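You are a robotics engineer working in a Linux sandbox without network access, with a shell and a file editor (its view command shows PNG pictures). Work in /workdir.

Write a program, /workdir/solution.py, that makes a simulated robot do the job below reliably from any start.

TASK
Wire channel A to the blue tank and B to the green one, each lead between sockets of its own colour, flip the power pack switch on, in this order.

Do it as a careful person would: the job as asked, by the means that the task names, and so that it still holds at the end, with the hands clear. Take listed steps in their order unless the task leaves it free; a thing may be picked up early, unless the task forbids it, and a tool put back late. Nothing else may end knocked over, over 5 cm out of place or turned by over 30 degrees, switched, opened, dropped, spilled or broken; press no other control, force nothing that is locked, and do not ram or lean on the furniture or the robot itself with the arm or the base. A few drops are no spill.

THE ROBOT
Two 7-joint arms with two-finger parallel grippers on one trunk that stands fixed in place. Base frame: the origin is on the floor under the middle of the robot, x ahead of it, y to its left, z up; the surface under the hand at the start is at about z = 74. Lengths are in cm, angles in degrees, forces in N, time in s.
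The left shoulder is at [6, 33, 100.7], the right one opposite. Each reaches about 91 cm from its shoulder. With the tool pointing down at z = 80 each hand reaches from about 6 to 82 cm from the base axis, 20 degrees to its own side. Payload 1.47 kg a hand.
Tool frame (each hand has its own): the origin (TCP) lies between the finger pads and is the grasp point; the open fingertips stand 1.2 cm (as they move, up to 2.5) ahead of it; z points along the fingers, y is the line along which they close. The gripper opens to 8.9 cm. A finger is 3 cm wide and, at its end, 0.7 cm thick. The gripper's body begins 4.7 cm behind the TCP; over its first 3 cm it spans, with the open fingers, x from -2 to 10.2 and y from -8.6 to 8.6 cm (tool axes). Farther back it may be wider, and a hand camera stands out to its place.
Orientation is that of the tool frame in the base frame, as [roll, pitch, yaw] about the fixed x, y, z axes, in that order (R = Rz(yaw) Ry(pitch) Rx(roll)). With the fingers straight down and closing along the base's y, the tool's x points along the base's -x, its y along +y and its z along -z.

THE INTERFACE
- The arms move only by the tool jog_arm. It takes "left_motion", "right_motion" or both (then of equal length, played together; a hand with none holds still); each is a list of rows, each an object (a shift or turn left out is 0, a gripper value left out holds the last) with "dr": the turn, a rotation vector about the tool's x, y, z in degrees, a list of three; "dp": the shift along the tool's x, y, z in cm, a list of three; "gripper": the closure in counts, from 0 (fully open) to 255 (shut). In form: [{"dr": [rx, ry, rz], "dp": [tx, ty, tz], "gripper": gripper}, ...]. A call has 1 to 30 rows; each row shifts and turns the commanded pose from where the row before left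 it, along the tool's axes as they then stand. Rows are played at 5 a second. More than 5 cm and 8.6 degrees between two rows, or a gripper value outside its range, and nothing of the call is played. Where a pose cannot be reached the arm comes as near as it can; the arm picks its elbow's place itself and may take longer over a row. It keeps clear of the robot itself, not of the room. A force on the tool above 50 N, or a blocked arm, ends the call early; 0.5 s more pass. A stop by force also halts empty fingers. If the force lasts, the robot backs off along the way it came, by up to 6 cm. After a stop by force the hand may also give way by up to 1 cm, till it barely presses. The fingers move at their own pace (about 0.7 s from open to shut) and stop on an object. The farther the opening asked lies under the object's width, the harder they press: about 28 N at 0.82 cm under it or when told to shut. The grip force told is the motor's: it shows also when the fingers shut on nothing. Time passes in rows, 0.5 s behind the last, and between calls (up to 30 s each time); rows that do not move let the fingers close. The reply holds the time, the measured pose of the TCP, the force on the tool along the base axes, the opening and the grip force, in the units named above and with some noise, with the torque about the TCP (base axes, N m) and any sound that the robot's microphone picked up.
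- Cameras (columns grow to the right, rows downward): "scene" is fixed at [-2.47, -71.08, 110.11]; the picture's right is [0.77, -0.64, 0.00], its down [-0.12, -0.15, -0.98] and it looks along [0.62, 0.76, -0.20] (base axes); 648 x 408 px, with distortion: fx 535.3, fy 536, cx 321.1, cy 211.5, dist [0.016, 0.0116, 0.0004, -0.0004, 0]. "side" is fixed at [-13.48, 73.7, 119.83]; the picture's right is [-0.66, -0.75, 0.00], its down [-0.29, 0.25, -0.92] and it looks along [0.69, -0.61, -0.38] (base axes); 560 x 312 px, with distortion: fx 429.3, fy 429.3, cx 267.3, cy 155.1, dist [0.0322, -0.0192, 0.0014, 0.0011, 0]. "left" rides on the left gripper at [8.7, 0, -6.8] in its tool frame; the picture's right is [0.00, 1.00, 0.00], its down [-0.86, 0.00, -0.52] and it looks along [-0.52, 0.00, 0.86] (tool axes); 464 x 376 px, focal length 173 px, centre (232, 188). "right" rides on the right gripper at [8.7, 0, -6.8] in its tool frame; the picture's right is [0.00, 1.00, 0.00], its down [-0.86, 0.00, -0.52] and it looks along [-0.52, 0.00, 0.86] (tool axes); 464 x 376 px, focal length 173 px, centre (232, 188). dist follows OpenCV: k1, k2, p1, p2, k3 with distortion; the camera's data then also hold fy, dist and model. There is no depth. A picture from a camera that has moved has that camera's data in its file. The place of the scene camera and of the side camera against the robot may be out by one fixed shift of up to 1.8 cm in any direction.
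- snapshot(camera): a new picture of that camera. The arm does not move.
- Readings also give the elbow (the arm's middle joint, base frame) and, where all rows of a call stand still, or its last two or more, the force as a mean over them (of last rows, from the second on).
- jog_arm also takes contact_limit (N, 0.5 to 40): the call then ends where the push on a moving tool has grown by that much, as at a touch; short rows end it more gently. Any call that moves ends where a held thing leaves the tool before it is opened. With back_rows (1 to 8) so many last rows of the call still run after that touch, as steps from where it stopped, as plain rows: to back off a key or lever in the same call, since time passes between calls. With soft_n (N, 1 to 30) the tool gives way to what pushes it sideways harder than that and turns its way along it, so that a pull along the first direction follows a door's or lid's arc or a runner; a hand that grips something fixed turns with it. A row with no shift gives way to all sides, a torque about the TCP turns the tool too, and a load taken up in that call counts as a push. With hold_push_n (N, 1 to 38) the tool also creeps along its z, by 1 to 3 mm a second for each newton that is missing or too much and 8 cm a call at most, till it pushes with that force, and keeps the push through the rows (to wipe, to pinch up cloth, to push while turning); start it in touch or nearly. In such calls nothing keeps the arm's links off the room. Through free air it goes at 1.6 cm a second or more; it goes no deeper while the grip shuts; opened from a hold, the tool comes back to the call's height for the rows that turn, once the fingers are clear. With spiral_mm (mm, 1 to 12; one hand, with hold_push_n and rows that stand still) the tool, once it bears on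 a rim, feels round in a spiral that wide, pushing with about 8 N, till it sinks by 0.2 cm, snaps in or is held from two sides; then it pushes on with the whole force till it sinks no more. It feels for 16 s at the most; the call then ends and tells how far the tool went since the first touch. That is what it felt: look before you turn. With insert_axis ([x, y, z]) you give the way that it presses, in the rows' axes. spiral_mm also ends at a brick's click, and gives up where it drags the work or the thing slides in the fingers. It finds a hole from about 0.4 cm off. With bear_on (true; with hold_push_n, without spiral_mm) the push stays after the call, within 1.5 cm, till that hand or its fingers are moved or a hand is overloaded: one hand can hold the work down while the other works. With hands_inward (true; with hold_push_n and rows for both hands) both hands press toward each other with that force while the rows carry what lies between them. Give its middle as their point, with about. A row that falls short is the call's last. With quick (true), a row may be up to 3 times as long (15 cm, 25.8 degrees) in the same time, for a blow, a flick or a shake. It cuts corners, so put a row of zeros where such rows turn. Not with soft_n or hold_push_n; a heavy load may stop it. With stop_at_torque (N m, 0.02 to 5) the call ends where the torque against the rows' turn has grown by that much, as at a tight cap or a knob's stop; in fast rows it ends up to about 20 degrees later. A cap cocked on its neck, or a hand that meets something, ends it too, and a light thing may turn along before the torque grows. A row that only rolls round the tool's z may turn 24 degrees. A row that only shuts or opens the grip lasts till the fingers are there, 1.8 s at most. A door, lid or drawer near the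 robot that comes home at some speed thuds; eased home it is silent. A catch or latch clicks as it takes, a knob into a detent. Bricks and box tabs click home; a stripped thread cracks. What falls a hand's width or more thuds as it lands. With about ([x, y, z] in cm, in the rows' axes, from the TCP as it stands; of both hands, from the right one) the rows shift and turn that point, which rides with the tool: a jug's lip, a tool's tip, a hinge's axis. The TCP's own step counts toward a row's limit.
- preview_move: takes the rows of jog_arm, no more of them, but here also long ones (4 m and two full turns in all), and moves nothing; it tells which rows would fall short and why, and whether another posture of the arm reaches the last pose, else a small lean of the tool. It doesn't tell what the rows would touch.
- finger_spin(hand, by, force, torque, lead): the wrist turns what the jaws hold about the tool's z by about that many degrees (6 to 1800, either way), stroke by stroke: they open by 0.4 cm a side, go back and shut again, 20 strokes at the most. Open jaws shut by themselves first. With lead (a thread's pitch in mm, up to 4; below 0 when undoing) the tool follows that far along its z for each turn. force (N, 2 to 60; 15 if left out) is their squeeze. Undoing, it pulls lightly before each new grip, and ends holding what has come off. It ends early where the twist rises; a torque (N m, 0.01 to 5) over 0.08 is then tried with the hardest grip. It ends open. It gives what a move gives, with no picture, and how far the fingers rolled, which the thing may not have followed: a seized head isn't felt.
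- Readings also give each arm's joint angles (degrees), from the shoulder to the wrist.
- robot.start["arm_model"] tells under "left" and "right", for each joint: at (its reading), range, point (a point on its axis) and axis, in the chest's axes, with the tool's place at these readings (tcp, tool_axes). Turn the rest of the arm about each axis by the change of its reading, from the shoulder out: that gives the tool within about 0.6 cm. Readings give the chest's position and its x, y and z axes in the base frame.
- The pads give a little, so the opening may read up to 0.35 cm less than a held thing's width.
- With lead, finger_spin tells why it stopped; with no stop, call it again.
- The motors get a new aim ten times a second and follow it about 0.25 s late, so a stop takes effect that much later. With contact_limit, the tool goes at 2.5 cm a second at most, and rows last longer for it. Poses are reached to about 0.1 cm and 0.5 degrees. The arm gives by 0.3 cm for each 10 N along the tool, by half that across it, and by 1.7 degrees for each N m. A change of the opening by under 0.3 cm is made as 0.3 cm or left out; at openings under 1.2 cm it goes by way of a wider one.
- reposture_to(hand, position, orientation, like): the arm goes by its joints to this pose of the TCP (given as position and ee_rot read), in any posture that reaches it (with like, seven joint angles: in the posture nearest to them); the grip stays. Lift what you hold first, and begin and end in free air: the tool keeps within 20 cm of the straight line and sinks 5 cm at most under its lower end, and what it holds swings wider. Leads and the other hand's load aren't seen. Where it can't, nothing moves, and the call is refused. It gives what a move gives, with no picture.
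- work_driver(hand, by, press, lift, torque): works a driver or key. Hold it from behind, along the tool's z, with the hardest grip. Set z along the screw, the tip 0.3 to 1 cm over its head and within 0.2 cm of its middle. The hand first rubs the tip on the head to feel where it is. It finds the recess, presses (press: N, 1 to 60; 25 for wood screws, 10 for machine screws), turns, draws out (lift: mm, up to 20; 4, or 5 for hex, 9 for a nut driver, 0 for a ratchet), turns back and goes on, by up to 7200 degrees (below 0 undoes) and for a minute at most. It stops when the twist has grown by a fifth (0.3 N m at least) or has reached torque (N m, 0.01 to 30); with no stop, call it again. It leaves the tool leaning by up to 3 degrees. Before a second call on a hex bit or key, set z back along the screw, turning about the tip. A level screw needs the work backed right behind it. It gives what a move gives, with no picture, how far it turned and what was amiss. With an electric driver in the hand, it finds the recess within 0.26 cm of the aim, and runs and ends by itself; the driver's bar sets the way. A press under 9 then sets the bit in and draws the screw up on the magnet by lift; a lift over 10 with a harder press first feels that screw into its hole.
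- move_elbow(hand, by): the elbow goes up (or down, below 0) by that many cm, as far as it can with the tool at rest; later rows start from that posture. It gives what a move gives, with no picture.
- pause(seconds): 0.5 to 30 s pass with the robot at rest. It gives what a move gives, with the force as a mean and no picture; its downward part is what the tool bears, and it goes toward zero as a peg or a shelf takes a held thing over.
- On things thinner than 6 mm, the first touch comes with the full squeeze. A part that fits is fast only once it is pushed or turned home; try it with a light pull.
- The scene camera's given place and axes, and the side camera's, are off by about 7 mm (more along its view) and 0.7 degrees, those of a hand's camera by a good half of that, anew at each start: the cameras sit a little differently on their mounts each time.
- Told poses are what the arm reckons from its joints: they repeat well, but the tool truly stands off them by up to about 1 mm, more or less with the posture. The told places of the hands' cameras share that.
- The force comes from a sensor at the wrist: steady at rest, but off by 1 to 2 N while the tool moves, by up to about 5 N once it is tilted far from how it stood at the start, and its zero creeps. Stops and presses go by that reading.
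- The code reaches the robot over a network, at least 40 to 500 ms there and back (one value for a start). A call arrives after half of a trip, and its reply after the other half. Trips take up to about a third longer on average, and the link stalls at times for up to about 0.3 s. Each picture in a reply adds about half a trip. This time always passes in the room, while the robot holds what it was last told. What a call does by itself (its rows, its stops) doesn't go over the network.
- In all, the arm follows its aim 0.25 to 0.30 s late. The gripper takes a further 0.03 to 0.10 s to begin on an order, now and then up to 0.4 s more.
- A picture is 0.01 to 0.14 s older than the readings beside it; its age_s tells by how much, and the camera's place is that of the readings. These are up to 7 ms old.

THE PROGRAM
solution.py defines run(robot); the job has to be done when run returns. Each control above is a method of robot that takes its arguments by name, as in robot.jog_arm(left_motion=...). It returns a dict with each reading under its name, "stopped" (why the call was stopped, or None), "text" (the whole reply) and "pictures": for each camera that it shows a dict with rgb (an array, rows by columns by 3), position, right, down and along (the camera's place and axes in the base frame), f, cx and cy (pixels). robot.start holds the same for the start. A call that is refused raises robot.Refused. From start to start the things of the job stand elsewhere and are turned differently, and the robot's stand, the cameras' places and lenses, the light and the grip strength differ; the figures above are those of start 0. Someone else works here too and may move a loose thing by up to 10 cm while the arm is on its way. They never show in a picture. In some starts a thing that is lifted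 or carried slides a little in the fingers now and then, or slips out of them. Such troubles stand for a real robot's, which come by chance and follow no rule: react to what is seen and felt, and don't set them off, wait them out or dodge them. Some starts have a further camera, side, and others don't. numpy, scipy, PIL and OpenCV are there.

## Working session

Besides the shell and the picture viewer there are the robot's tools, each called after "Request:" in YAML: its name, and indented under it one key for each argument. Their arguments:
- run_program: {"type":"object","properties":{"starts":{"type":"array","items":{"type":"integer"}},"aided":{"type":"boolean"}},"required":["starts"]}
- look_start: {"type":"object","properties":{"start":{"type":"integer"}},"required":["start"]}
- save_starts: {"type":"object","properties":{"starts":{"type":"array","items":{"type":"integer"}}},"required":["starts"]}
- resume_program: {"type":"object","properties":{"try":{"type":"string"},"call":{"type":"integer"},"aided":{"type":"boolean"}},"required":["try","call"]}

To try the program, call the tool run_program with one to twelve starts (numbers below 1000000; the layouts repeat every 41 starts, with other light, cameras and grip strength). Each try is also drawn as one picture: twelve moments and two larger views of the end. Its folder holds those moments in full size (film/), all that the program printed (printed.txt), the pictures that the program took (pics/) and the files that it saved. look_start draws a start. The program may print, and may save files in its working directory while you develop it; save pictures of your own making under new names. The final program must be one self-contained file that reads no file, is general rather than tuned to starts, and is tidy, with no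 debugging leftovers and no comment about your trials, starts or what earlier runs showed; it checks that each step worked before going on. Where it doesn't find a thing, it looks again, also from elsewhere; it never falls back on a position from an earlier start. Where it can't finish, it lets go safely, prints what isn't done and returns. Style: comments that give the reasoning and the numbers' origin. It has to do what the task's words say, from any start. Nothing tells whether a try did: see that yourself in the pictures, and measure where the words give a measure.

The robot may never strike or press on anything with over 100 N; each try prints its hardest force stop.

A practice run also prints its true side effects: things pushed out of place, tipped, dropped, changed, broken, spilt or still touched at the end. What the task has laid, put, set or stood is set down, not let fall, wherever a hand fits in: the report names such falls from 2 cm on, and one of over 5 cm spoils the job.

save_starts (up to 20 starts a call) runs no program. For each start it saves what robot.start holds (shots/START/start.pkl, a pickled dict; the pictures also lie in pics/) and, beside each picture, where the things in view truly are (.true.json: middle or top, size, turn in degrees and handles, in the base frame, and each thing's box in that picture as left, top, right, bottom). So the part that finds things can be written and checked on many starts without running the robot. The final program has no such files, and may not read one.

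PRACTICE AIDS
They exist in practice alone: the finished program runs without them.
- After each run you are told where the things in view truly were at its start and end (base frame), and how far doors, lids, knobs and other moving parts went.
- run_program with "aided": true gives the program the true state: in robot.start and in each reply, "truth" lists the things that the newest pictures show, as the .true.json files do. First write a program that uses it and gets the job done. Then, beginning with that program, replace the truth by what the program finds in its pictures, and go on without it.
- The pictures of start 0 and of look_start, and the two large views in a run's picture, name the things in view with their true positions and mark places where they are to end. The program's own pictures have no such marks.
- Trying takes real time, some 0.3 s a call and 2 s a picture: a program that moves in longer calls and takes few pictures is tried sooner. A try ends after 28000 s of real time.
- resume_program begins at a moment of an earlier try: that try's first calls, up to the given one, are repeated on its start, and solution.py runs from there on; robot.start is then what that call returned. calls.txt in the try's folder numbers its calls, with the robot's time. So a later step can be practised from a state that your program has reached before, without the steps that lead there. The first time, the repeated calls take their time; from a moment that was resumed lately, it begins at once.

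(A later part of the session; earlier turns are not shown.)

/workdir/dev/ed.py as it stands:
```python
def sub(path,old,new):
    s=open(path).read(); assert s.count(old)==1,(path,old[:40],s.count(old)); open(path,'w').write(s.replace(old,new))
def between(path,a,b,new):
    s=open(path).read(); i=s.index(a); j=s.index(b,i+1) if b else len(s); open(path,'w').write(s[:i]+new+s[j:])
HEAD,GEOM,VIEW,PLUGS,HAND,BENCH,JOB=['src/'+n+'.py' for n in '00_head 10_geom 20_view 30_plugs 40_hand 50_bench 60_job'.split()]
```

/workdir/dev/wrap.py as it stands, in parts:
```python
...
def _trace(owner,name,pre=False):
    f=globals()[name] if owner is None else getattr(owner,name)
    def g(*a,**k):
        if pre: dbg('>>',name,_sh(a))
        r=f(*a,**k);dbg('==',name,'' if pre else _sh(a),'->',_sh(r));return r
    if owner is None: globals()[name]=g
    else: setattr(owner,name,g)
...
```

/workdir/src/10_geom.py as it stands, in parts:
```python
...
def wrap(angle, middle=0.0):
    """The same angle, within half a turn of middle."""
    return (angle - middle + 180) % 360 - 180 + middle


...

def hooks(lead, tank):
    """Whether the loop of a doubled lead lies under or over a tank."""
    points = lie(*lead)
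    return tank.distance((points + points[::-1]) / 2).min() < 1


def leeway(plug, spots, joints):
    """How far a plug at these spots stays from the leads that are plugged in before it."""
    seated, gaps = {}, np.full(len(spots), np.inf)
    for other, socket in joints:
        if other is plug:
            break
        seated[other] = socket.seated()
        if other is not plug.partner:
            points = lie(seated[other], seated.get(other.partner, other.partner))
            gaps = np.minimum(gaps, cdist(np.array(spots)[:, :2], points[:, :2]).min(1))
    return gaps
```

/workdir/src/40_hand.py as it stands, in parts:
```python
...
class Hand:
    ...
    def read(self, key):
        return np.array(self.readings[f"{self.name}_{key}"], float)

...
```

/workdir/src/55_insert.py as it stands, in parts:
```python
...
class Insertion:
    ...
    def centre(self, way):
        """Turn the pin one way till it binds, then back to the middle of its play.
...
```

```bash
cd /workdir && cat src/50_bench.py src/60_job.py
```

```text
# ---------------------------------------------------------------- what is known of the bench

class Bench:
    """The places of the things, kept up to date by looking, and the plans that follow from them."""

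    def __init__(self):
        self.pack = Case("pack", (18.0, 21.0, 9.2))
        self.pack.sockets = [Socket(self.pack, *socket) for socket in PACK_SOCKETS]
        self.tanks = [Case(name, (12.2, 21.4, 9.4)) for name in ("blue", "green")]
        for tank in self.tanks:
            tank.sockets = [Socket(tank, tank.name, *socket) for socket in TANK_SOCKETS]
        self.cases = [self.pack] + self.tanks
        self.edge = None        # x of the bench's near edge
        self.loose = []         # the plugs that are in no socket
        self.tops = []          # the latest views of the bench, newest first

    def find_cases(self, views, cases):
        """Place these cases anew. Tells whether all of them were found."""
        places = [(find_pack if case is self.pack else find_tank)(case, views) for case in cases]
        for case, place in zip(cases, places):
            if place is not None:
                case.place = place
        return all(place is not None for place in places)

    def top_view(self, view, held=()):
        solids = [*held, *(case.corners(margin=0.3) for case in self.cases)]
        solids += [socket.seated().to_base(1.4 * PLUG_PARTS[0])
                   for case in self.cases for socket in case.sockets if socket.plug]
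        eye = view.eye()
        top = TopView(view, np.r_[eye[:2], PLUG_Z], min(1.6 * (eye[2] - TABLE), 45), solids,
                      self.edge + 0.3)
        self.tops = [top] + self.tops[:11]
        return top

    def observe(self, hand, grip=None):
        """Look from where the hand is, past any plug in it. Returns the loose plugs seen."""
        held = [grip.to_base(1.4 * part, hand.pose()) for part in PLUG_PARTS if grip]
        lying = [plug for plug in self.loose if not (grip and plug is grip.plug)]
        return follow(lying, self.top_view(hand.look(), held))

    def clutter(self, points, fresh=1):
        """1 where a cable lay at the last sight or in one of so many fresh views, or if unseen."""
        taken = np.ones(points.shape[:-1])
        for top in reversed(self.tops):
            taken = np.where(top.at(top.shown, points), top.at(top.cables, points), taken)
        return np.max([taken, *(top.at(top.cables, points) for top in self.tops[:fresh])], axis=0)

    def room(self, points):
        """Distance from the nearest case."""
        return np.min([case.distance(points) for case in self.cases], axis=0)

    def clearance(self, pose, opening, plug):
        """How near a hand at this pose comes to the cases, or to other plugs than this."""
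        tcp, axes = tool_frame(pose)
        points = tcp + hand_points(opening) @ axes.T
        return min(thing.distance(points).min()
                   for thing in self.cases + self.loose if thing is not plug)

    def plan_order(self, joints):
        """Joints in the order that lays least lead over loose plugs, the tank's first.

        The plugs lie before the pack, where only a lead from the pack comes near them.
        """
        def cover(order):
            return sum(max(6 - leeway(plug, [plug.centre], order)[0], 0) for plug, _ in order)

        return min((sorted(order, key=lambda joint: joint[1].case is self.pack)
                    for order in permutations(joints)), key=cover)

    def plan_grip(self, plug, fresh):
        """The best grip on a plug that touches nothing else, or None."""
        options = []
        for opening, along in product((3.0, 2.0), (-0.25, 1.0, 2.0, 3.2, -1.8, -3.2)):
            # Where the fingers come down and shut, less the plug's own shadow.
            sides = np.arange(1.3, opening / 2 + 1.0, 0.12)
            swept = box(along + np.arange(-1.7, 1.8, 0.12), np.r_[sides, -sides], (0,))
            cables = self.clutter(plug.to_base(swept), fresh).mean()
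            gap = 0.42 if cables > 0.02 else 0.12       # over the bench, and over a cable
            for tilt, lean in product((TILT, 0, 20, 30), (0, 10, -10, 16, -16, 21, -21)):
                slope, roll = np.sin(np.radians([tilt, abs(lean)]))
                height = gap + FINGER_HALF * slope + (opening / 2 + 0.75) * roll
                # How far the higher finger reaches down the plug's side, where it does most.
                bite = BODY_WIDTH - height - 0.6 * roll + min(along + 1.1, 1.1) * slope
                pose = make_pose(plug.to_base([along, 0, height - BODY_WIDTH / 2]), plug.yaw, tilt, lean)
                square = (along, tilt, lean, gap) == (-0.25, TILT, 0, 0.12)
                cost = 4 * cables + abs(along) / 10 + tilt / 200 - opening / 50 - bite - square
                if bite > 0.2:
                    options.append((cost, Grip(plug, pose, opening, square)))
        options.sort(key=lambda option: option[0])
        return next((grip for _, grip in options
                     if self.clearance(grip.pose, grip.opening, plug) > 0.45), None)

    def free_spot(self, plug, near, yaw, joints):
        """A bare place for a plug near a point, with room for the hand and clear of coming leads."""
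        line = np.arange(-20, 21)
        spots = box(near[0] + line, near[1] + line, (PLUG_Z,))
        spots = spots[spots[:, 0] > min(self.edge + 5, near[0] + 15)]
        patch = box(np.arange(-4, 4.6, 0.25), np.arange(-3.25, 3.3, 0.25), (0,)) @ level_axes(yaw)
        room = self.room(spots + 4 * UP)
        crowding = sum(np.maximum(3.5 - other.distance(spots + along * ahead(yaw)), 0)
                       for other in self.loose if other is not plug for along in (-2.5, 2.5))
        stretch = np.linalg.norm(spots - plug.partner.centre, axis=1) - 1.8 * HALF_LEAD
        # In cm of detour: a cable across the patch counts 15, a cm too few of room 5 or 10.
        cost = (300 * self.clutter(spots[:, None] + patch).mean(1) + 5 * np.maximum(11 - room, 0)
                + 10 * (crowding + np.maximum(stretch, 0) + 10 * np.maximum(6 - room, 0)
                        + np.maximum(6.5 - leeway(plug, spots, joints), 0))
                + np.linalg.norm(spots[:, :2] - near[:2], axis=1))
        return spots[cost.argmin()]

    def gaps(self, poses, grip):
        """How near a hand and the plug in it come to the cases, all along a way."""
        boot = [-BODY_LENGTH / 2 - BOOT_LENGTH, 0, 0]
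        points = np.r_[hand_points(1.6), grip.to_tool([*PLUG_PARTS[0], boot])]
        return np.array([self.room(tcp + points @ axes.T).min()
                         for tcp, axes in map(tool_frame, sweep(poses, 1.5, 12))])

    def risk(self, poses, grip):
        """A cost for a way that grows steeply as the gaps shrink under 1.5 cm."""
        return np.sum(np.maximum(1.5 - self.gaps(poses, grip), 0) ** 3)

    def plan_route(self, grip, start, goal):
        """Poses that carry a plug to a goal low over the bench, bending away from the cases."""
        start, end = raised(start, max(start[2], CARRY)), raised(goal, max(goal[2], CARRY))

        def route(back):
            bends = [shifted(pose, [-back, 0, 0]) for pose in (start, end) if back]
            return [start, *bends, end]

        back = min((0, 2, 4, 7, 10, 14), key=lambda back: back / 50 + self.risk(route(back), grip))
        return route(back) + [goal]

    def plan_approach(self, grip, socket):
        """The offset from which to look at a socket and go toward it, and the hand's lean.

        Where another case or its plugs are in the way, the hand comes in higher or from
        the side, and rolls about the pin, which is round.
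        """
        def cost(option):
            offset, lean = option
            way = [grip.facing(socket, stage, lean)
                   for stage in (offset, [-CLOSE, 0, offset[2]], [-CLOSE, 0, 0])]
            return self.risk(way, grip) + abs(offset[1]) / 30 + offset[2] / 8 + abs(lean) / 60

        offsets = box((-STAND_OFF,), (0, 2.5, -2.5, 5, -5, 7.5, -7.5), (0.5, 2.2))
        return min(product(offsets, (0, 15, -15, 30, -30)), key=cost)


# ---------------------------------------------------------------- the job

class Job:
    def __init__(self, robot):
        readings = dict(robot.start)
        self.hands = [Hand(robot, readings, name) for name in ("left", "right")]
        self.bench = Bench()
        self.leads = {}         # for each colour, the left and the right lead's two plugs

    # ------------------------------------------------------------ looking

    def survey(self):
        """Calibrate the cameras; find the cases, the bench's edge and the four leads."""
        bench, views = self.bench, []

        def look_from(x, y, z, yaw, tilt, middle=0.0):
            for hand in self.hands:
                hand.travel(make_pose([x, middle + y * hand.side, z], yaw * hand.side, tilt))
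                views.append(hand.look())

        for hand in self.hands:
            views.append(hand.look())
            hand.camera.search_mount(views[-1].rgb)
            calibrate(hand.camera, views[-1:])
        # With the camera toward the robot, a hand looks at the cases' fronts.
        for x, y, z in ((50, 20, 96), (58, 28, 98), (42, 16, 100), (44, 34, 104)):
            look_from(x, y, z, -180, -15)
            if bench.find_cases(views[-2:], [case for case in bench.cases if case.place is None]):
                break
        else:
            raise Trouble("the power pack and both tanks were not found")
        x, middle, _ = bench.pack.place
        look_from(x - 14, 24, 92, -120, TILT, middle)
        for hand in self.hands:
            calibrate(hand.camera, [v for v in views if v.camera is hand.camera], bench.cases)

        limit = min(case.corners()[:, 0].min() for case in bench.cases) - 5
        for back, y in ((20, 22), (10, 32), (24, 34), (12, 20)):
            bench.edge = bench.edge or find_edge(views[:2], limit) or find_edge(views[-2:], limit)
            if bench.edge:
                tops = [bench.top_view(view) for view in views[-6:]]
                plugs = {colour: count_plugs(tops, colour)[:4] for colour in ("black", "red")}
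                bench.loose = plugs["black"] + plugs["red"]
                if len(bench.loose) == 8:
                    self.leads = {colour: pair_up(plugs[colour]) for colour in plugs}
                    return
            look_from(x - back, y, 94, -90, 25, middle)
        raise Trouble("the four leads were not found")

    def find_case_again(self, hand, case):
        """Look afresh for a case that is not where it was."""
        hand.rise()
        hand.grip(WIDE)
        for back, left in ((10, 0), (18, 8), (18, -8), (4, 0)):
            hand.travel(make_pose(case.to_base([-back, left, 96]), 180, -15))
            view = hand.look()
            if self.bench.find_cases([view], [case]):
                any(align(view, socket) for socket in case.sockets if not socket.plug)
                return
        raise Trouble(f"the {case.name} case was not found again")

    def find_plug(self, hand, plug):
        """Look at a plug from above where it was last seen, then from round about."""
        # With the fingers 5 cm back, the camera is nearly plumb over the plug.
        for forward, left, turn, up in ((-5, 0, 0, 0), (3, 0, 0, 4), (0, 0, 60, 8), (8, 0, 0, 14),
                                        (-10, 10, -40, 14), (-10, -10, 40, 14), (-22, 0, 0, 14)):
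            tips = plug.centre + np.array([forward, left, 0]) @ level_axes(plug.yaw)
            hand.travel(raised(make_pose(tips, plug.yaw + turn), HIGH + up))
            if plug in self.bench.observe(hand):
                return
        raise Trouble(f"a {plug.colour} plug was not found again")

    # ------------------------------------------------------------ handling plugs

    def take(self, hand, plug):
        """Take a plug off the bench. Returns the grip, or None if the hand is still empty."""
        bench = self.bench
        hand.rise()
        hand.grip(3.0)
        self.find_plug(hand, plug)
        first, seen = bench.plan_grip(plug, 1), plug.centre
        if first is None:
            self.drag_out(hand, plug)
            return None
        # A second look from close by gives the place to a millimetre.
        above = shifted(first.pose, 5 * UP)
        if not (hand.travel(raised(above)) and hand.move(above) and plug in bench.observe(hand)):
            return None
        grip = bench.plan_grip(plug, 2)
        if grip is None or np.linalg.norm(plug.centre - seen) > 2:
            return None
        hand.grip(grip.opening)
        hand.move(shifted(grip.pose, 2.5 * UP), contact_limit=8)
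        hand.nudge(grip.pose[:3] - hand.pose()[:3], 0.4, contact_limit=5)
        hand.grip(0)
        if not hand.holds() or hand.pose()[2] > grip.pose[2] + 0.6:
            hand.grip(grip.opening)
            return None
        tcp, axes = hand.frame()
        grip.pose, grip.axes = hand.pose(), level_axes(hand.pose()[3]) @ axes
        grip.centre = (plug.centre - tcp) @ axes * [1, 0, 1]    # the jaws centre and align it
        grip.square &= abs(hand.read("opening") - BODY_WIDTH) < 0.2
        if grip.centre[0] > 1.2:    # held behind a cable that crosses it: draw it out from under
            hand.nudge(0.3 * UP - 4 * ahead(plug.yaw), contact_limit=TUG)
        return grip

    def drag_out(self, hand, plug):
        """Draw a plug that the jaws can't get round away from what is nearest, under a fingertip."""
        bench = self.bench
        pose = max((make_pose(plug.centre + 1.6 * UP, plug.yaw + turn, 0) for turn in range(0, 360, 30)),
                   key=lambda pose: min(bench.clearance(shifted(pose, -UP), 0.0, plug), 2))
        way = max((4 * ahead(yaw) for yaw in range(0, 360, 20)), key=lambda way: sum(
            min(thing.distance(plug.centre + way), 9) for thing in bench.cases + bench.loose
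            if thing is not plug) + min(plug.centre[0] + way[0] - bench.edge, 6))
        hand.grip(0)
        if hand.travel(raised(pose)) and hand.move(pose, contact_limit=5):
            hand.nudge(-1.5 * UP, 0.15, contact_limit=3)
            hand.nudge(way, 0.5, hold_push_n=4)

    def carry(self, hand, grip, goal):
        """Carry a plug, stopping if its lead catches. Tells whether it arrived in the hand."""
        route = self.bench.plan_route(grip, hand.pose(), goal)
        return hand.holds() and hand.move(*route, contact_limit=TUG) and hand.holds()

    def set_down(self, hand, grip, joints=()):
        """Lay a held plug on a bare place, or where the hand is if it can't get there."""
        plug, yaw = grip.plug, hand.pose()[3]
        pose = np.r_[grip.pose[:3] + 0.1 * UP, yaw, grip.pose[4:]]
        spot = grip.to_base([0, 0, 0], hand.pose())
        # Carrying the plug drags its lead about, so the place is looked at again from above it.
        for looks in range(4):
            near, spot = spot, self.bench.free_spot(plug, spot, yaw, joints)
            pose[:2] += (spot - grip.to_base([0, 0, 0], pose))[:2]
            if looks and np.linalg.norm(spot - near) < 1.5:
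                break
            # Coming down forward, the plug lands ahead of its own cable.
            if not self.carry(hand, grip, raised(shifted(pose, -3 * ahead(yaw)), CARRY)):
                pose = raised(hand.pose(), pose[2])
                break
            self.bench.observe(hand, grip)
        if hand.holds():
            hand.move(pose, contact_limit=TUG)
        plug.centre = np.r_[grip.to_base([0, 0, 0], hand.pose())[:2], PLUG_Z]
        plug.yaw, plug.missed = hand.pose()[3], 1       # its lead may still throw it aside
        hand.release(grip.opening)

    def aim(self, hand, grip, socket):
        """Carry a held plug to just before a socket, and see exactly where both are.

        Tells whether the plug is ready to go in; None if the socket is not there.
        """
        offset, lean = self.bench.plan_approach(grip, socket)
        if not self.carry(hand, grip, grip.facing(socket, offset, lean)):
            return False
        view = hand.look()
        if not align(view, socket):
            return None
        slide = slide_in_hand(view, grip)
        if not hand.move(grip.facing(socket, [-CLOSE, 0, offset[2]], lean), contact_limit=TUG):
            return False
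        if slide is None:       # something dark lay behind the plug
            slide = slide_in_hand(hand.look(), grip)
        if slide is None or abs(slide) > 0.35:
            return False
        grip.centre = grip.to_tool([slide, 0, 0])
        return hand.holds()

    def plug_in(self, hand, plug, socket):
        """One try at getting a loose plug home in a socket. It ends with an empty hand."""
        grip = self.take(hand, plug)
        if grip is None:
            return
        ready = grip.square and self.aim(hand, grip, socket)
        if ready and Insertion(hand, grip, socket).run():
            hand.release(2.2)
            socket.plug, plug.centre, plug.yaw = plug, socket.seated().centre, socket.case.place[2]
            self.bench.loose.remove(plug)
            self.check(hand, [socket])
            return
        # A fresh grip from the flat bench puts a crooked or shifted plug right.
        self.set_down(hand, grip)
        if ready is None:
            self.find_case_again(hand, socket.case)

    def check(self, hand, sockets):
        """Look at plugs in one case from above; one that is not home counts as loose again."""
        case = sockets[0].case
        middle = np.mean([socket.left for socket in sockets])
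        for back, left in ((11, 0), (15, 3), (13, -3)):
            hand.travel(make_pose(case.to_base([-back, middle + left, HIGH]), case.place[2]))
            view = hand.look()
            sockets = [socket for socket in sockets if not is_seated(view, socket)]
            if not sockets:
                return
            self.find_case_again(hand, case)
        for socket in sockets:
            plug, socket.plug = socket.plug, None
            plug.centre, plug.yaw = case.to_base([-5, socket.left, PLUG_Z]), case.place[2]
            self.bench.loose.append(plug)

    def make_way(self, hand, joints):
        """Move the plugs that the first joint's lead would lie on to where none of them will."""
        for plug in self.bench.loose:
            for _ in range(3):
                # The fingers need 2.5 cm round a plug, and a lead's lie is known to 2 cm.
                if leeway(plug, [plug.centre], joints[:1])[0] < 4.5:
                    grip = self.take(hand, plug)
                    if grip:
                        self.set_down(hand, grip, joints)

    def fill(self, hand, plug, socket):
        for _ in range(10):
            self.plug_in(hand, plug, socket)
            if socket.plug:
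                return
        raise Trouble(f"the {socket.colour} plug would not go home at {socket.name}")

    # ------------------------------------------------------------ the steps

    def wire(self, channel, tank):
        """Join a channel to a tank with the two leads on the tank's side, by the hand there."""
        side = int(tank.place[1] < self.bench.pack.place[1])
        hand = self.hands[side]
        self.hands[1 - side].park()
        outlets = [socket for socket in self.bench.pack.sockets if socket.name == channel]
        joints = []
        for colour, leads in self.leads.items():
            # With its far end at the tank, a lead does not cross itself. But one that is
            # looped round the tank's foot or handle has the shorter way the other way round.
            ends = sorted(leads[side], key=lambda plug: plug.centre[0],
                          reverse=not hooks(leads[side], tank))
            joints += zip(ends, [s for s in tank.sockets + outlets if s.colour == colour])
        joints.sort(key=lambda joint: -joint[0].centre[0])      # far ones first, if all else is equal
        for _ in range(3):
            while rest := self.bench.plan_order([joint for joint in joints if not joint[1].plug]):
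                self.make_way(hand, rest)
                self.fill(hand, *rest[0])
            self.check(hand, outlets)
            self.check(hand, tank.sockets)
            if all(socket.plug for _, socket in joints):
                return
        raise Trouble("a plug keeps coming out")

    def switch_on(self):
        """Press the rocker's rear end, marked I, down with the heel of the shut fingertips."""
        pack, tilt = self.bench.pack, 25
        hand = min(self.hands, key=lambda hand: abs(hand.pose()[1] - pack.place[1]))
        heel = FINGER_HALF * np.array([np.cos(np.radians(tilt)), 0, np.sin(np.radians(tilt))])
        for _ in range(3):
            hand.grip(0)
            pose = make_pose(pack.to_base(heel + [ROCKER_BACK + 1.2, 0, ROCKER_Z + 1]),
                             pack.place[2], tilt)
            if hand.travel(raised(pose, HIGH + 1)) and hand.move(pose, contact_limit=5):
                zero, clicked = hand.read("contact_force"), False
                for _ in range(15):
                    going = hand.nudge(-0.2 * UP)
                    clicked = "click" in hand.readings["heard"]
                    if clicked or not going or (hand.read("contact_force") - zero)[2] > 38:
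                        break
                # That end stands 0.35 cm over the rocker's middle when off, under it when on.
                down = hand.pose()[2] - heel[2] < ROCKER_Z + 0.15
                hand.move(raised(pose, HIGH + 1))
                if clicked and down:
                    return
            self.find_case_again(hand, pack)
        raise Trouble("the rocker did not click over")

    def let_go(self):
        """Lay down whatever a hand still holds, and take both hands away."""
        for hand in self.hands:
            with suppress(hand.robot.Refused):
                if hand.holds():
                    hand.move(raised(hand.pose(), PLUG_Z), contact_limit=TUG)
                hand.grip(3.0)
                hand.park()


def run(robot):
    job = Job(robot)
    blue, green = job.bench.tanks
    steps = [("finding the things", job.survey),
             ("wiring channel A to the blue tank", lambda: job.wire("A", blue)),
             ("wiring channel B to the green tank", lambda: job.wire("B", green)),
             ("switching the power pack on", job.switch_on)]
    try:
        while steps:
            steps[0][1]()
            print("Done:", steps.pop(0)[0])
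    except (Trouble, robot.Refused) as trouble:
        print(f"Stopped: {trouble}. Not done:", ", ".join(name for name, _ in steps))
    job.let_go()
```

```bash
cd /workdir && cat src/30_plugs.py src/40_hand.py
```

```text
# ---------------------------------------------------------------- finding the plugs

class TopView:
    """A picture redrawn as seen from straight above, true to scale at one height.

    shown masks the cells that the camera sees. paint holds, for each colour of lead,
    how surely a cell shows it (0 to 1), and cables marks thin lines of either.
    """
    CELL = 0.125
    BARS = [np.uint8(bar) for bar in (np.ones((1, 11)), np.ones((11, 1)), np.eye(9), np.eye(9)[::-1])]

    def __init__(self, view, middle, reach, solids, edge=0.0):
        self.eye = view.eye()
        line = np.arange(-reach, reach, self.CELL)
        self.points = plane(middle, ahead(0), ahead(90), line, line)
        # Seen flatter than 30 degrees, a plug's height smears its outline too much.
        sight = self.points - self.eye
        steep = -sight[..., 2] > 0.5 * np.linalg.norm(sight, axis=-1)
        clear = view.unwarp(self.points, view.clear()) > 0.99
        self.shown = (steep & clear & (self.points[..., 0] > edge)).astype(np.uint8)
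        for solid in solids:
            cv2.fillConvexPoly(self.shown, cv2.convexHull(self.cells(self.shadow(solid))), 0)
        rgb = cv2.GaussianBlur(view.unwarp(self.points), (0, 0), 0.7)
        # The bench's own colour near each cell: the opening removes the pins' glints.
        bench = cv2.morphologyEx(rgb * self.shown[..., None], cv2.MORPH_OPEN, disc(0.8 / self.CELL))
        bench = cv2.dilate(bench, np.ones((round(3 / self.CELL),) * 2)) + 1
        red = np.clip(tint(rgb, "red") / 0.2 - 0.3, 0, 1)
        # Shadows keep over half of the bench's brightness, black plastic about a quarter.
        black = np.clip((0.7 - rgb.max(2) / bench.max(2)) / 0.35, 0, 1) * np.clip(1 - 1.5 * red, 0, 1)
        self.paint = {}
        for colour, own, other in (("red", red, black), ("black", black, red)):
            # Under a cable of the other colour, a plug goes on as it is on both sides of it.
            bridged = np.max([cv2.morphologyEx(own, cv2.MORPH_CLOSE, bar) for bar in self.BARS], 0)
            crossed = cv2.dilate(other, disc(3)) > 0.3
            self.paint[colour] = np.where(crossed, bridged, own) * self.shown
        # Cables of both colours lack green; unlike shadows they are thin, so a closing fills them.
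        filled = cv2.morphologyEx(rgb[..., 1], cv2.MORPH_CLOSE, disc(1.1 / self.CELL))
        self.cables = (rgb[..., 1] < 0.68 * filled) * self.shown

    def shadow(self, points):
        """Where points in space appear in this plane."""
        sight = points - self.eye
        depth = self.points[0, 0, 2] - self.eye[2]
        return (self.eye + sight * depth / np.minimum(sight[..., 2:], -0.3))[..., :2]

    def cells(self, points):
        """Column and row of points in this plane."""
        return ((points[..., :2] - self.points[0, 0, :2]) / self.CELL).round().astype(np.int32)

    def at(self, layer, points):
        """A layer's values at points in this plane; 0 outside it."""
        cells = self.cells(points)
        return sample(layer, cells, order=0) * within(layer, cells)

    def shows(self, plug):
        """Whether the camera sees nearly all of the place of this plug."""
        outline = box(np.linspace(-2.5, 2.5, 9), (-0.8, 0, 0.8), (0,))
        return self.at(self.shown, plug.to_base(outline)).mean() > 0.85

    def matcher(self, colour, near):
        """A function that tells how well a plug at (x, y, yaw) matches what is seen near here."""
        window = np.linalg.norm(self.points[..., :2] - near[:2], axis=-1) < 4.2
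        points, shown = self.points[window][:, :2], self.shown[window]
        seen = self.paint[colour][window]

        def match(place):
            centre = [place[0], place[1], self.points[0, 0, 2]]
            body, tail, pin = (hull_distance(self.shadow(centre + part @ level_axes(place[2])),
                                             points) for part in PLUG_PARTS)
            away = np.minimum(body, tail)
            around = np.clip((0.8 - np.minimum(away, pin)) / 0.2, 0, 1)
            model = np.clip(0.5 - away / 0.25, 0, 1)
            agreement = correlation(seen[:, None], model[:, None], (around * shown)[:, None])
            # A shadow can have a plug's shape, but not its depth of colour.
            return agreement * min(1.0, 1.5 * (seen @ model) / (model.sum() + 1))

        return match

    def plugs(self, colour):
        """The plugs of a colour that lie in this plane, best first."""
        thick = cv2.morphologyEx(self.paint[colour], cv2.MORPH_OPEN, disc(0.85 / self.CELL))
        thick = cv2.GaussianBlur(thick, (0, 0), 0.7 / self.CELL)
        peaks = (thick == cv2.dilate(thick, disc(1.6 / self.CELL))) & (thick > 0.15) & (thick < 0.97)
        found = []
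        for seed in self.points[peaks][np.argsort(-thick[peaks])][:16]:
            match = self.matcher(colour, seed)
            yaw = max(range(0, 360, 20), key=lambda yaw: match([*seed[:2], yaw]))
            place, cost = min((refine(lambda place: -match(place), np.r_[seed[:2], yaw + flip],
                                      [0.3, 0.3, 8]) for flip in (0, 180)), key=lambda fit: fit[1])
            found.append(Plug(colour, np.r_[place[:2], seed[2]], wrap(place[2]), -cost))
        plugs = []
        for plug in sorted(found, key=lambda plug: -plug.score):
            if plug.score > 0.55 and all(other.distance(plug.centre) > 0.3 for other in plugs):
                plugs.append(plug)
        return [plug for plug in plugs if self.shows(plug)]


def find_edge(views, limit):
    """The x of the bench's near edge: the last line before limit with a step in colour all along."""
    xs = np.arange(12, limit, 0.5)
    grid = plane(TABLE * UP, ahead(0), ahead(90), xs, np.arange(-40.0, 41))
    tone = np.concatenate([np.log(view.unwarp(grid) + 10) for view in views])
    tone = np.dstack([tone.mean(2) / 8, tone[..., 0] - tone[..., 1]])    # hue counts most
    steps = np.percentile(np.linalg.norm(tone[:, 2:] - tone[:, :-2], axis=2), 35, axis=0)
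    lines = find_peaks(steps, height=0.035, distance=5)[0]      # grain gives about 0.01
    return xs[lines[-1] + 1] if len(lines) else None


def count_plugs(tops, colour):
    """The plugs of a colour that these views agree on, best supported first."""
    sightings = [top.plugs(colour) for top in tops]

    def support(plug):
        return sum(max((other.score - 0.4 for other in seen if other.distance(plug.centre) < 0.5),
                       default=-0.2 * top.shows(plug)) for top, seen in zip(tops, sightings))

    plugs = []
    for plug in sorted(sum(sightings, []), key=lambda plug: -plug.score):
        if support(plug) > 0.3 and all(other.distance(plug.centre) > 0.5 for other in plugs):
            plugs.append(plug)
    return sorted(plugs, key=support, reverse=True)


def unlikeness(first, second):
    """How far two plugs are from lying alike; 5 cm count as much as 60 degrees."""
    return (np.sum((first.centre - second.centre) ** 2) / 25
            + (wrap(first.yaw - second.yaw) / 60) ** 2)


def pair_up(plugs):
    """Four plugs of a colour as two leads, the left one first.

    A lead lies doubled, so its plugs are side by side and its loop is behind them.
    """
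    a, b, c, d = plugs
    leads = min(([[a, b], [c, d]], [[a, c], [b, d]], [[a, d], [b, c]]),
                key=lambda leads: sum(unlikeness(*lead) for lead in leads))
    for first, second in leads:
        first.partner, second.partner = second, first
    return sorted(leads, key=lambda lead: -lie(*lead)[:, 1].mean())


def follow(plugs, top):
    """Update known plugs from a new view, each by the sighting most like it. Returns those seen."""
    updated = []
    for colour in {plug.colour for plug in plugs}:
        known, seen = [plug for plug in plugs if plug.colour == colour], top.plugs(colour)
        for plug in known:
            plug.missed += top.shows(plug)
        # A plug may also stay unseen, but the longer it is missed the farther it may have gone.
        costs = [[unlikeness(plug, other) + 10 * max(0.85 - other.score, 0) for other in seen]
                 + [1 + 9 * plug.missed] * len(known) for plug in known]
        for plug, choice in zip(known, linear_sum_assignment(costs)[1]):
            if choice < len(seen):
                plug.centre, plug.yaw, plug.missed = seen[choice].centre, seen[choice].yaw, 0
                updated.append(plug)
    return updated


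def is_seated(view, socket):
    """Whether a view from above shows a plug standing straight out of this socket."""
    yaw, margin = socket.case.place[2], 8       # the case's place may be 8 mm out
    across, out = np.arange(-2, 2.05, 0.1), np.arange(0, 5.3, 0.1)
    top = plane(socket.mouth() + BODY_WIDTH / 2 * UP, ahead(yaw - 90), -ahead(yaw), across, out)
    beside = np.abs(across) > np.where(out < BODY_LENGTH, BODY_WIDTH / 2, 0.25)[:, None]
    model = cv2.GaussianBlur(beside.astype(np.float32), (0, 0), 1)[margin:-margin, margin:-margin]
    return cv2.matchTemplate(view.unwarp(top)[..., 1], model, cv2.TM_CCOEFF_NORMED).max() > 0.6


def slide_in_hand(view, grip):
    """How far a held plug's front face seems to be ahead of where it was gripped, or None."""
    along = np.arange(-1.0, 1.5, 0.02)
    # The camera sees the front face's lower edge against the bench, beside the pin.
    edge = plane(np.array([BODY_LENGTH, 0, -BODY_WIDTH]) / 2, ahead(0), ahead(90),
                 along, np.array([-0.42, -0.34, 0.34, 0.42]))
    green = view.unwarp(view.tcp + grip.to_tool(edge) @ view.axes.T)[..., 1].mean(0)
    dark, light = np.percentile(green, [10, 90])
    if light < 1.6 * dark or green[0] > (dark + light) / 2:
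        return None
    return along[np.argmax(green > (dark + light) / 2)]


# ---------------------------------------------------------------- the hands

class Hand:
    """One arm with its gripper and camera. Both hands share the newest readings."""

    def __init__(self, robot, readings, name):
        self.robot, self.readings, self.name = robot, readings, name
        self.side = 1 if name == "left" else -1
        self.camera = Camera(robot.start["pictures"][name])

    def read(self, key):
        return np.array(self.readings[f"{self.name}_{key}"], float)

    def frame(self):
        axes = Rotation.from_euler("xyz", self.read("ee_rot"), degrees=True).as_matrix()
        return self.read("position"), axes

    def within_wrist(self, yaw):
        """The heading as the wrist can reach it: its dead spot is behind, on the outside."""
        return wrap(yaw, -25 * self.side)

    def pose(self):
        tcp, axes = self.frame()
        yaw, lean, tilt = Rotation.from_matrix(axes * [1, -1, -1]).as_euler("ZXY", degrees=True)
        return make_pose(tcp + TIP * axes[:, 2], self.within_wrist(yaw), -tilt, lean)

    def rows(self, poses):
        poses = [np.r_[pose[:3], self.within_wrist(pose[3]), pose[4:]] for pose in poses]
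        # With the TCP's own swing, 4 cm and 6.8 degrees keep a row within its limits.
        frames = [tool_frame(pose) for pose in sweep([self.pose()] + poses, 4, 6.8)]
        return [{"dp": ((end - start) @ axes).tolist(),
                 "dr": Rotation.from_matrix(axes.T @ turned).as_rotvec(degrees=True).tolist()}
                for (start, axes), (end, turned) in zip(frames, frames[1:])]

    def note(self, reply):
        self.readings.update(reply, heard=reply.get("heard") or "")

    def play(self, rows, **options):
        """Play rows, 30 to a call. Tells whether they ran to their end."""
        for first in range(0, len(rows), 30):
            motion = {f"{self.name}_motion": rows[first:first + 30]}
            self.note(self.robot.jog_arm(**motion, **options))
            if self.readings["stopped"]:
                return False
        return True

    def is_at(self, pose):
        miss = self.pose() - pose
        return np.linalg.norm(miss[:3]) < 0.8 and np.abs(wrap(miss[3:])).max() < 4

    def move(self, *poses, **options):
        """Go through poses. Tells whether the hand arrived."""
        return self.play(self.rows(poses), **options) and self.is_at(poses[-1])

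    def rise(self):
        """Go up, giving way to the pull of any cable that hangs on the fingers."""
        for limit in (TUG, TUG, 2 * TUG, 3 * TUG):
            if self.pose()[2] > HIGH - 1 or self.move(raised(self.pose()), contact_limit=limit):
                return
            pull = self.read("contact_force") * [1, 1, 0]
            self.nudge(4 * pull / (np.linalg.norm(pull) + 0.5), contact_limit=TUG)

    def travel(self, pose):
        """Go, above everything on the bench, to a high pose. Tells whether the hand arrived."""
        self.rise()
        if not self.move(pose):
            tcp, axes = tool_frame(pose)
            angles = Rotation.from_matrix(axes).as_euler("xyz", degrees=True)
            with suppress(self.robot.Refused):      # another posture of the arm may reach it
                self.note(self.robot.reposture_to(hand=self.name, position=tcp.tolist(),
                                                  orientation=angles.tolist()))
        return self.is_at(pose)

    def park(self):
        """Go where the hand is out of the other's way and out of its pictures."""
        self.travel(make_pose([36, 42 * self.side, 100], -90 * self.side))

    def nudge(self, shift, step=1.0, **options):
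        """Shift the commanded pose along the base axes: finer than move, and right under load."""
        count = int(np.linalg.norm(shift) / step) + 1
        return self.play([{"dp": (shift @ self.frame()[1] / count).tolist()}] * count, **options)

    def holds(self):
        return self.read("opening") > 0.25 and self.read("grip_force") > 5

    def grip(self, opening):
        self.play([{"gripper": round(255 * (1 - opening / WIDE))}])

    def release(self, opening):
        """Open the jaws and draw them off a plug the way they point."""
        self.grip(opening)
        self.nudge(-1.5 * self.frame()[1][:, 2], 2.0)

    def look(self):
        rgb = self.robot.snapshot(camera=self.name)["pictures"][self.name]["rgb"]
        return View(self.camera, rgb, *self.frame(), float(self.read("opening")))
```

```bash
cd /workdir && cat src/55_insert.py dev/wrap.py dev/sum.py dev/seg.py dev/pics.py dev/ed.py dev/mk.sh; ls runs | tail -30
```

```text
# ---------------------------------------------------------------- pushing a plug home

class Insertion:
    """A held plug on its way into a socket, by feel.

    pin is its tip from the socket's mouth, load the force on it and twist the torque
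    about it (N cm). Their axes: inward, to the left across the jaws, and up between them.
    """
    BIND = 20.0     # more twist than friction gives: the pin bears on both sides of the hole

    def __init__(self, hand, grip, socket):
        self.hand, self.grip, self.socket = hand, grip, socket
        self.home = False
        self.zero = self.frame = self.pin = self.load = self.twist = None

    def sense(self, tare=False):
        tcp, axes = self.hand.frame()
        wrench = np.array([self.hand.read("contact_force"), 100 * self.hand.read("moment")])
        if tare:
            self.zero = wrench
        force, torque = wrench - self.zero
        arm = axes @ self.grip.to_tool(PIN_TIP)
        self.frame = Rotation.from_euler("ZX", self.hand.pose()[3:5], degrees=True).as_matrix()
        self.pin, self.load, self.twist = np.array(
            [tcp + arm - self.socket.mouth(), force, torque - np.cross(arm, force)]) @ self.frame

    def step(self, inward, turn=(0, 0), bear=0.0):
        """Go inward and turn about the pin (nose down, nose left), giving way sideways.

        The pin keeps bearing down with half the push, and bear N more: that holds a light
        tank on its feet, which would slide at about 13 N.
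        """
        axes, count = self.hand.frame()[1], int(abs(inward) / 3) + 1
        shift = np.r_[inward, GIVE[1:] * (self.load[1:] + [0, self.load[0] / 2 - bear])]
        row = {"dp": (self.frame @ shift @ axes / count).tolist(),
               "dr": (self.frame[:, 1:] @ turn @ axes / count).tolist()}
        self.hand.play([row] * count, about=self.grip.to_tool(PIN_TIP - [0.45, 0, 0]).tolist())
        self.home |= inward >= 0 and "snap" in self.hand.readings["heard"]
        self.sense()

    def find_hole(self):
        """Try the place that was seen, then places round it. Tells whether the pin is in."""
        hand, lean = self.hand, self.hand.pose()[4]
        # The jaws fix the plug sideways, so a miss most likely means that it has tipped in them.
        for left, dip in ((0, 0), (0, 4.5), (0, -4.5), (0, 9), (0.2, 0), (-0.2, 0), (0, 12), (0, -9)):
            before = self.grip.facing(self.socket, [-CLOSE, left, 0], lean)
            before[5] -= dip
            if not (hand.move(before, contact_limit=TUG) and hand.holds()):
                break
            if not hand.nudge(before[:3] + 0.45 * ahead(before[3]) - hand.pose()[:3],
                              contact_limit=TUG):
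                break
            self.sense(tare=True)
            if self.enter():
                return True
            self.draw_out()
        return False

    def enter(self):
        """Go half way in by small steps. Tells whether the pin is in the hole."""
        height = self.pin[2]
        # The hole is free for 0.3 cm; from there on its springs rub with 4 to 8 N.
        for _ in range(13):
            depth, push = self.pin[0], -self.load[0]
            if depth > 0.8 or (depth > 0.6 and push > 10) or (depth < 0.28 and push > 6.5):
                break
            if push < 10:
                self.step(0.22)
            else:       # wedged in the mouth: a plug that made the hand give way down points up
                self.step(0, (np.sign(height - self.pin[2]), 0))
        return self.pin[0] > 0.6

    def centre(self, way):
        """Turn the pin one way till it binds, then back to the middle of its play.

        The play is about 2 degrees each way, and a pin at its end jams under the push.
        Beyond it the pads twist by a degree for each 25 N cm.
        """
        for _ in range(10):
            self.step(0, way)
            against = -self.twist[1:] @ way
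            if against > self.BIND:
                break
        self.step(0, -np.multiply(way, min(1.7 + against / 25, 4) if against > self.BIND else 8))

    def push(self):
        """Push the pin on from half way, harder each time, till the plug snaps in."""
        for force, bear in ((22, 0), (26, 2), (30, 4)):
            if bear:
                self.centre((0, 1))     # a tank that slid has also turned
            self.centre((1, 0))
            # In one go the plug has no time to creep in the jaws.
            rest = max(PIN_LENGTH - self.pin[0], 0.5)
            self.step(rest + GIVE[0] * (force + self.load[0]), bear=bear)
            self.step(0.9 * GIVE[0] * self.load[0])
            if self.home:
                return

    def draw_out(self):
        """Come back to before the socket. Tells whether the pin came free."""
        self.step(GIVE[0] * self.load[0] - CLOSE - self.pin[0])
        return self.load[0] < 4

    def run(self):
        """Tells whether the plug is home. If not, it is in the hand and out of the socket."""
        if not self.find_hole():
            return False
        for _ in range(3):
            self.push()
            if self.home or self.draw_out():
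                return self.home
            self.step(GIVE[0] * self.load[0])
        raise Trouble(f"a plug sticks half way in at {self.socket.name}")



# ---- dev wrapper
import pickle as _pk, time as _tm, traceback as _tb, builtins as _bi
np.set_printoptions(precision=2,suppress=True,linewidth=220)
def dbg(*a):
    with open('dbg.txt','a') as f: _bi.print(*a,file=f)
class _Spy:
    def __init__(s,r): s._r=r; s.start=r.start; s.Refused=r.Refused; s.log=[]; s.last=dict(r.start); s.n=0; s.t0=_tm.time()
    def __getattr__(s,name):
        def f(**k):
            L=getattr(s._r,name)(**k); s.n+=1
            who='/'.join(x.name for x in _tb.extract_stack()[-6:-1] if x.name not in('play','look','run','_run','<listcomp>','<module>','main','g'))
            if name=='snapshot':
                c=k['camera'];d={a:v for a,v in s.last.items() if a not in('pictures','text','arm_model')}
                d.update({a:v for a,v in L.items() if a!='pictures'});d['pic']=L['pictures'][c];d['cam']=c;d['tag']=who.split('/')[-1]
                s.log.append(d);dbg('#%d'%s.n,'SNAP',len(s.log)-1,c,who)
            elif name!='preview_move':
                s.last.update(L);h=k.get('hand') or ('left' if 'left_motion' in k else 'right')
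                if not (who.split('/')[-1] in('nudge','step') and not L['stopped']): dbg('#%d'%s.n,'t%.0f/%.0f'%(L['time_s'],_tm.time()-s.t0),name[:3],h[0],who,L[h+'_position'],L[h+'_ee_rot'],'F',L[h+'_contact_force'],'op',L[h+'_opening'],np.round(L[h+'_joint angles']).astype(int),L['stopped'] or '',L.get('heard',''))
            return L
        return f
_run=run
def run(robot):
    global SPY
    SPY=_Spy(robot)
    try: _run(SPY)
    except Exception: dbg(_tb.format_exc()); raise
    finally: _pk.dump(SPY.log,open('log.pkl','wb'))
def _sh(x):
    if isinstance(x,Plug): return f'<{x.colour} {x.centre[:2].round(2)} {x.yaw:.0f}>'
    if isinstance(x,Socket): return f'<{x.name} {x.colour} {x.case.place}>'
    if isinstance(x,Case): return f'<{x.name} {x.place}>'
    if isinstance(x,Grip): return f'<grip {x.pose} {x.opening} {x.square} {x.centre}>'
    if isinstance(x,(list,tuple)): return '['+' '.join(filter(None,map(_sh,x)))+']'
    if isinstance(x,(float,np.floating)): return '%.2f'%x
    if x is None or isinstance(x,(bool,np.bool_,str,int,np.ndarray)): return str(x)
    return ''
def _trace(owner,name,pre=False):
    f=globals()[name] if owner is None else getattr(owner,name)
    def g(*a,**k):
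        if pre: dbg('>>',name,_sh(a))
        r=f(*a,**k);dbg('==',name,'' if pre else _sh(a),'->',_sh(r));return r
    if owner is None: globals()[name]=g
    else: setattr(owner,name,g)
if 'Job' in globals():
    for _n in('take','set_down','drag_out','find_case_again','fill','make_way'):_trace(Job,_n,True)
    for _o,_n in((None,'is_seated'),(Bench,'observe'),(Bench,'plan_grip'),(Bench,'free_spot'),(Bench,'plan_approach'),(Bench,'plan_route'),(Bench,'find_cases'),(None,'align'),(None,'slide_in_hand'),(Bench,'plan_order'),(None,'pair_up'),(None,'find_edge')):_trace(_o,_n)
    _trace(Insertion,'run',True);_trace(Insertion,'draw_out');_trace(None,'hooks')
    _nudge=Hand.nudge
    def nudge(s,shift,*a,**k):
        r=_nudge(s,shift,*a,**k);dbg('  .%d'%SPY.n,s.pose(),'F',s.read('contact_force'),s.readings['heard']);return r
    Hand.nudge=nudge
    _step=Insertion.step
    def step(s,inward,turn=(0,0),bear=0.):
        _step(s,inward,turn,bear);dbg('  .%d'%SPY.n,_tb.sys._getframe(1).f_code.co_name,'pin',s.pin,'F',s.load.round(1),'M',s.twist.round(0),s.hand.pose()[3:].round(1),'g',s.hand.read('grip_force'),'in %.2f'%inward,np.round(turn,1),s.hand.readings['heard'])
    Insertion.step=step
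    _look=Hand.look
    def look(s):
        v=_look(s)
        if s.holds():
            for t in SPY.log[-1].get('truth') or []:
                if 'plug' in t['name'] and np.linalg.norm(t['centre']-s.pose()[:3])<3: dbg('   true in hand',(t['centre']-.35*ahead(s.pose()[3])-v.tcp)@v.axes,t['tilt'])
        return v
    Hand.look=look
import sys,re,glob
for run in sorted(sum((glob.glob('/workdir/runs/'+a+'*') if '_' not in a else ['/workdir/runs/'+a] for a in sys.argv[1:]),[])):
    out=[];pl=0;last=''
    for l in open(run+'/dbg.txt'):
        n=re.match(r'#(\d+) t(\S+)',l)
        if n:last=n.group(1);tt=n.group(2)
        if l.startswith('>> make_way'): out.append('\n #%s '%last)
        elif l.startswith('>> fill'): out.append(re.search(r'> <(\w+ \w+)',l).group(1).upper()+':')
        elif l.startswith('== take'):
            m=re.search(r'grip \[(.*?)\] (\S+) (\w+)',l)
            out.append('take-' if not m else 'T' if m.group(3)=='True' else 't(l%.0f,t%.0f,z%.1f)'%tuple(float(m.group(1).split()[i]) for i in(4,5,2)))
        elif re.match('>> (set_down|drag_out|find_case_again|untangle|switch_on)',l): out.append(l.split()[1]+'#'+last)
        elif l.startswith('== align') and 'False' in l: out.append('align-')
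        elif l.startswith('== is_seated') and 'False' in l: out.append('seated-')
        elif l.startswith('== slide'): out.append('s'+l.split()[-1])
        elif ' pin ' in l:
            v=[list(map(float,x.split())) for x in re.findall(r'\[(.*?)\]',l)[:5]];w=l.split()[1]
            if w=='enter':
                pl=v[1][0];rock=0
                if v[0][0]<.28 and v[1][0]<-6.5: out.append('miss')
                if v[4][0]: out.append('wedge')
            if w=='centre': rock+=1;tl=v[3][2]
            if w=='draw_out' and v[1][0]>4: out.append('STUCK')
            if w=='push' and float(l.split(' in ')[1].split()[0])>.3: out.append('[p%.0f r%d t%.1f d%.2f F%.0f,%.0f,%.0f M%.0f,%.0f%s]'%(-pl,rock,tl,v[0][0],-v[1][0],v[1][1],v[1][2],v[2][1],v[2][2],' ok' if 'snap' in l else ''));rock=0
        elif l.startswith('== hooks') and 'True' in l: out.append('hooked')
        elif n:
            rest=l.rsplit(']',1)[1].strip() if l.count(']')==4 else l.split(']',4)[4].strip()
            if rest: out.append('<#%s %s %s>'%(last,'/'.join(x for x in l.split()[4].split('/')[-3:] if x not in('move','plug_in')),rest[:22]))
            if l.split()[2]=='rep': out.append('REPOSTURE#'+last)
        elif 'Error' in l or 'click' in l: out.append(l.strip()[-60:])
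    print(run.split('/')[-1],'t',tt,' '.join(out));print('  ',open(run+'/printed.txt').read().strip().split('\n')[-1])
import sys,re
run,a,b=sys.argv[1],int(sys.argv[2]),int(sys.argv[3]);n=0;w=int(sys.argv[4]) if len(sys.argv)>4 else 170
for l in open('/workdir/runs/%s/dbg.txt'%run):
    m=re.match(r'(?:#|  \.)(\d+)',l)
    if m:n=int(m.group(1))
    if a<=n<=b: print(re.sub(r' +',' ',re.sub(r'\(\w+ hand\): the force on the tool changed.*','force',l.rstrip()))[:w])
import sys,pickle,cv2,re
sys.path.insert(0,'/workdir/dev')
from sheet import sheet
ims=[];lab=[];sc=float(sys.argv[1])
def idx(r,a,b): return [(int(m.group(2)),m.group(1)) for m in re.finditer(r'#(\d+) SNAP (\d+)',open('runs/'+r+'/dbg.txt').read()) if a<=int(m.group(1))<=b]
for spec in sys.argv[3:]:
    r,a,b=spec.split(':');L=pickle.load(open('runs/'+r+'/log.pkl','rb'))
    for i,n in idx(r,int(a),int(b)): ims.append(cv2.resize(L[i]['pic']['rgb'][:335],None,fx=sc,fy=sc,interpolation=cv2.INTER_CUBIC if sc>1 else cv2.INTER_AREA));lab.append('s%s i%d #%s'%(r[9:],i,n))
sheet(ims,int(sys.argv[2]),'view/a.png',lab)
def sub(path,old,new):
    s=open(path).read(); assert s.count(old)==1,(path,old[:40],s.count(old)); open(path,'w').write(s.replace(old,new))
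def between(path,a,b,new):
    s=open(path).read(); i=s.index(a); j=s.index(b,i+1) if b else len(s); open(path,'w').write(s[:i]+new+s[j:])
HEAD,GEOM,VIEW,PLUGS,HAND,BENCH,JOB=['src/'+n+'.py' for n in '00_head 10_geom 20_view 30_plugs 40_hand 50_bench 60_job'.split()]
cd /workdir; cat src/*.py > solution.py; [ "$1" = final ] || cat dev/wrap.py >> solution.py; python -m py_compile solution.py; wc -l solution.py
010_start18
010_start7
011_start17
011_start4
012_start17
013_start17
014_start17
015_start17
016_start10
016_start17
016_start4
016_start8
017_start0
017_start1
017_start10
017_start13
017_start2
017_start3
017_start6
017_start8
018_start0
019_start6
020_start4
021_start0
022_start0
022_start3
023_start0
023_start1
023_start3
023_start8
```

```bash
cd /workdir && cat > /tmp/e.py <<'EOF'
exec(open('dev/ed.py').read())
between(GEOM,'def hooks(','def leeway(','')
sub(JOB,'''            # With its far end at the tank, a lead does not cross itself. But one that is
            # looped round the tank's foot or handle has the shorter way the other way round.
            ends = sorted(leads[side], key=lambda plug: plug.centre[0],
                          reverse=not hooks(leads[side], tank))
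''','''            # Taken to the tank, the end nearer the robot leaves the other one where it lies;
            # the far end would lever it toward the bench's edge.
            ends = sorted(leads[side], key=lambda plug: plug.centre[0])
''')
sub('dev/wrap.py',";_trace(None,'hooks')","")
EOF
python /tmp/e.py && sh dev/mk.sh
```

```text
1481 solution.py
```

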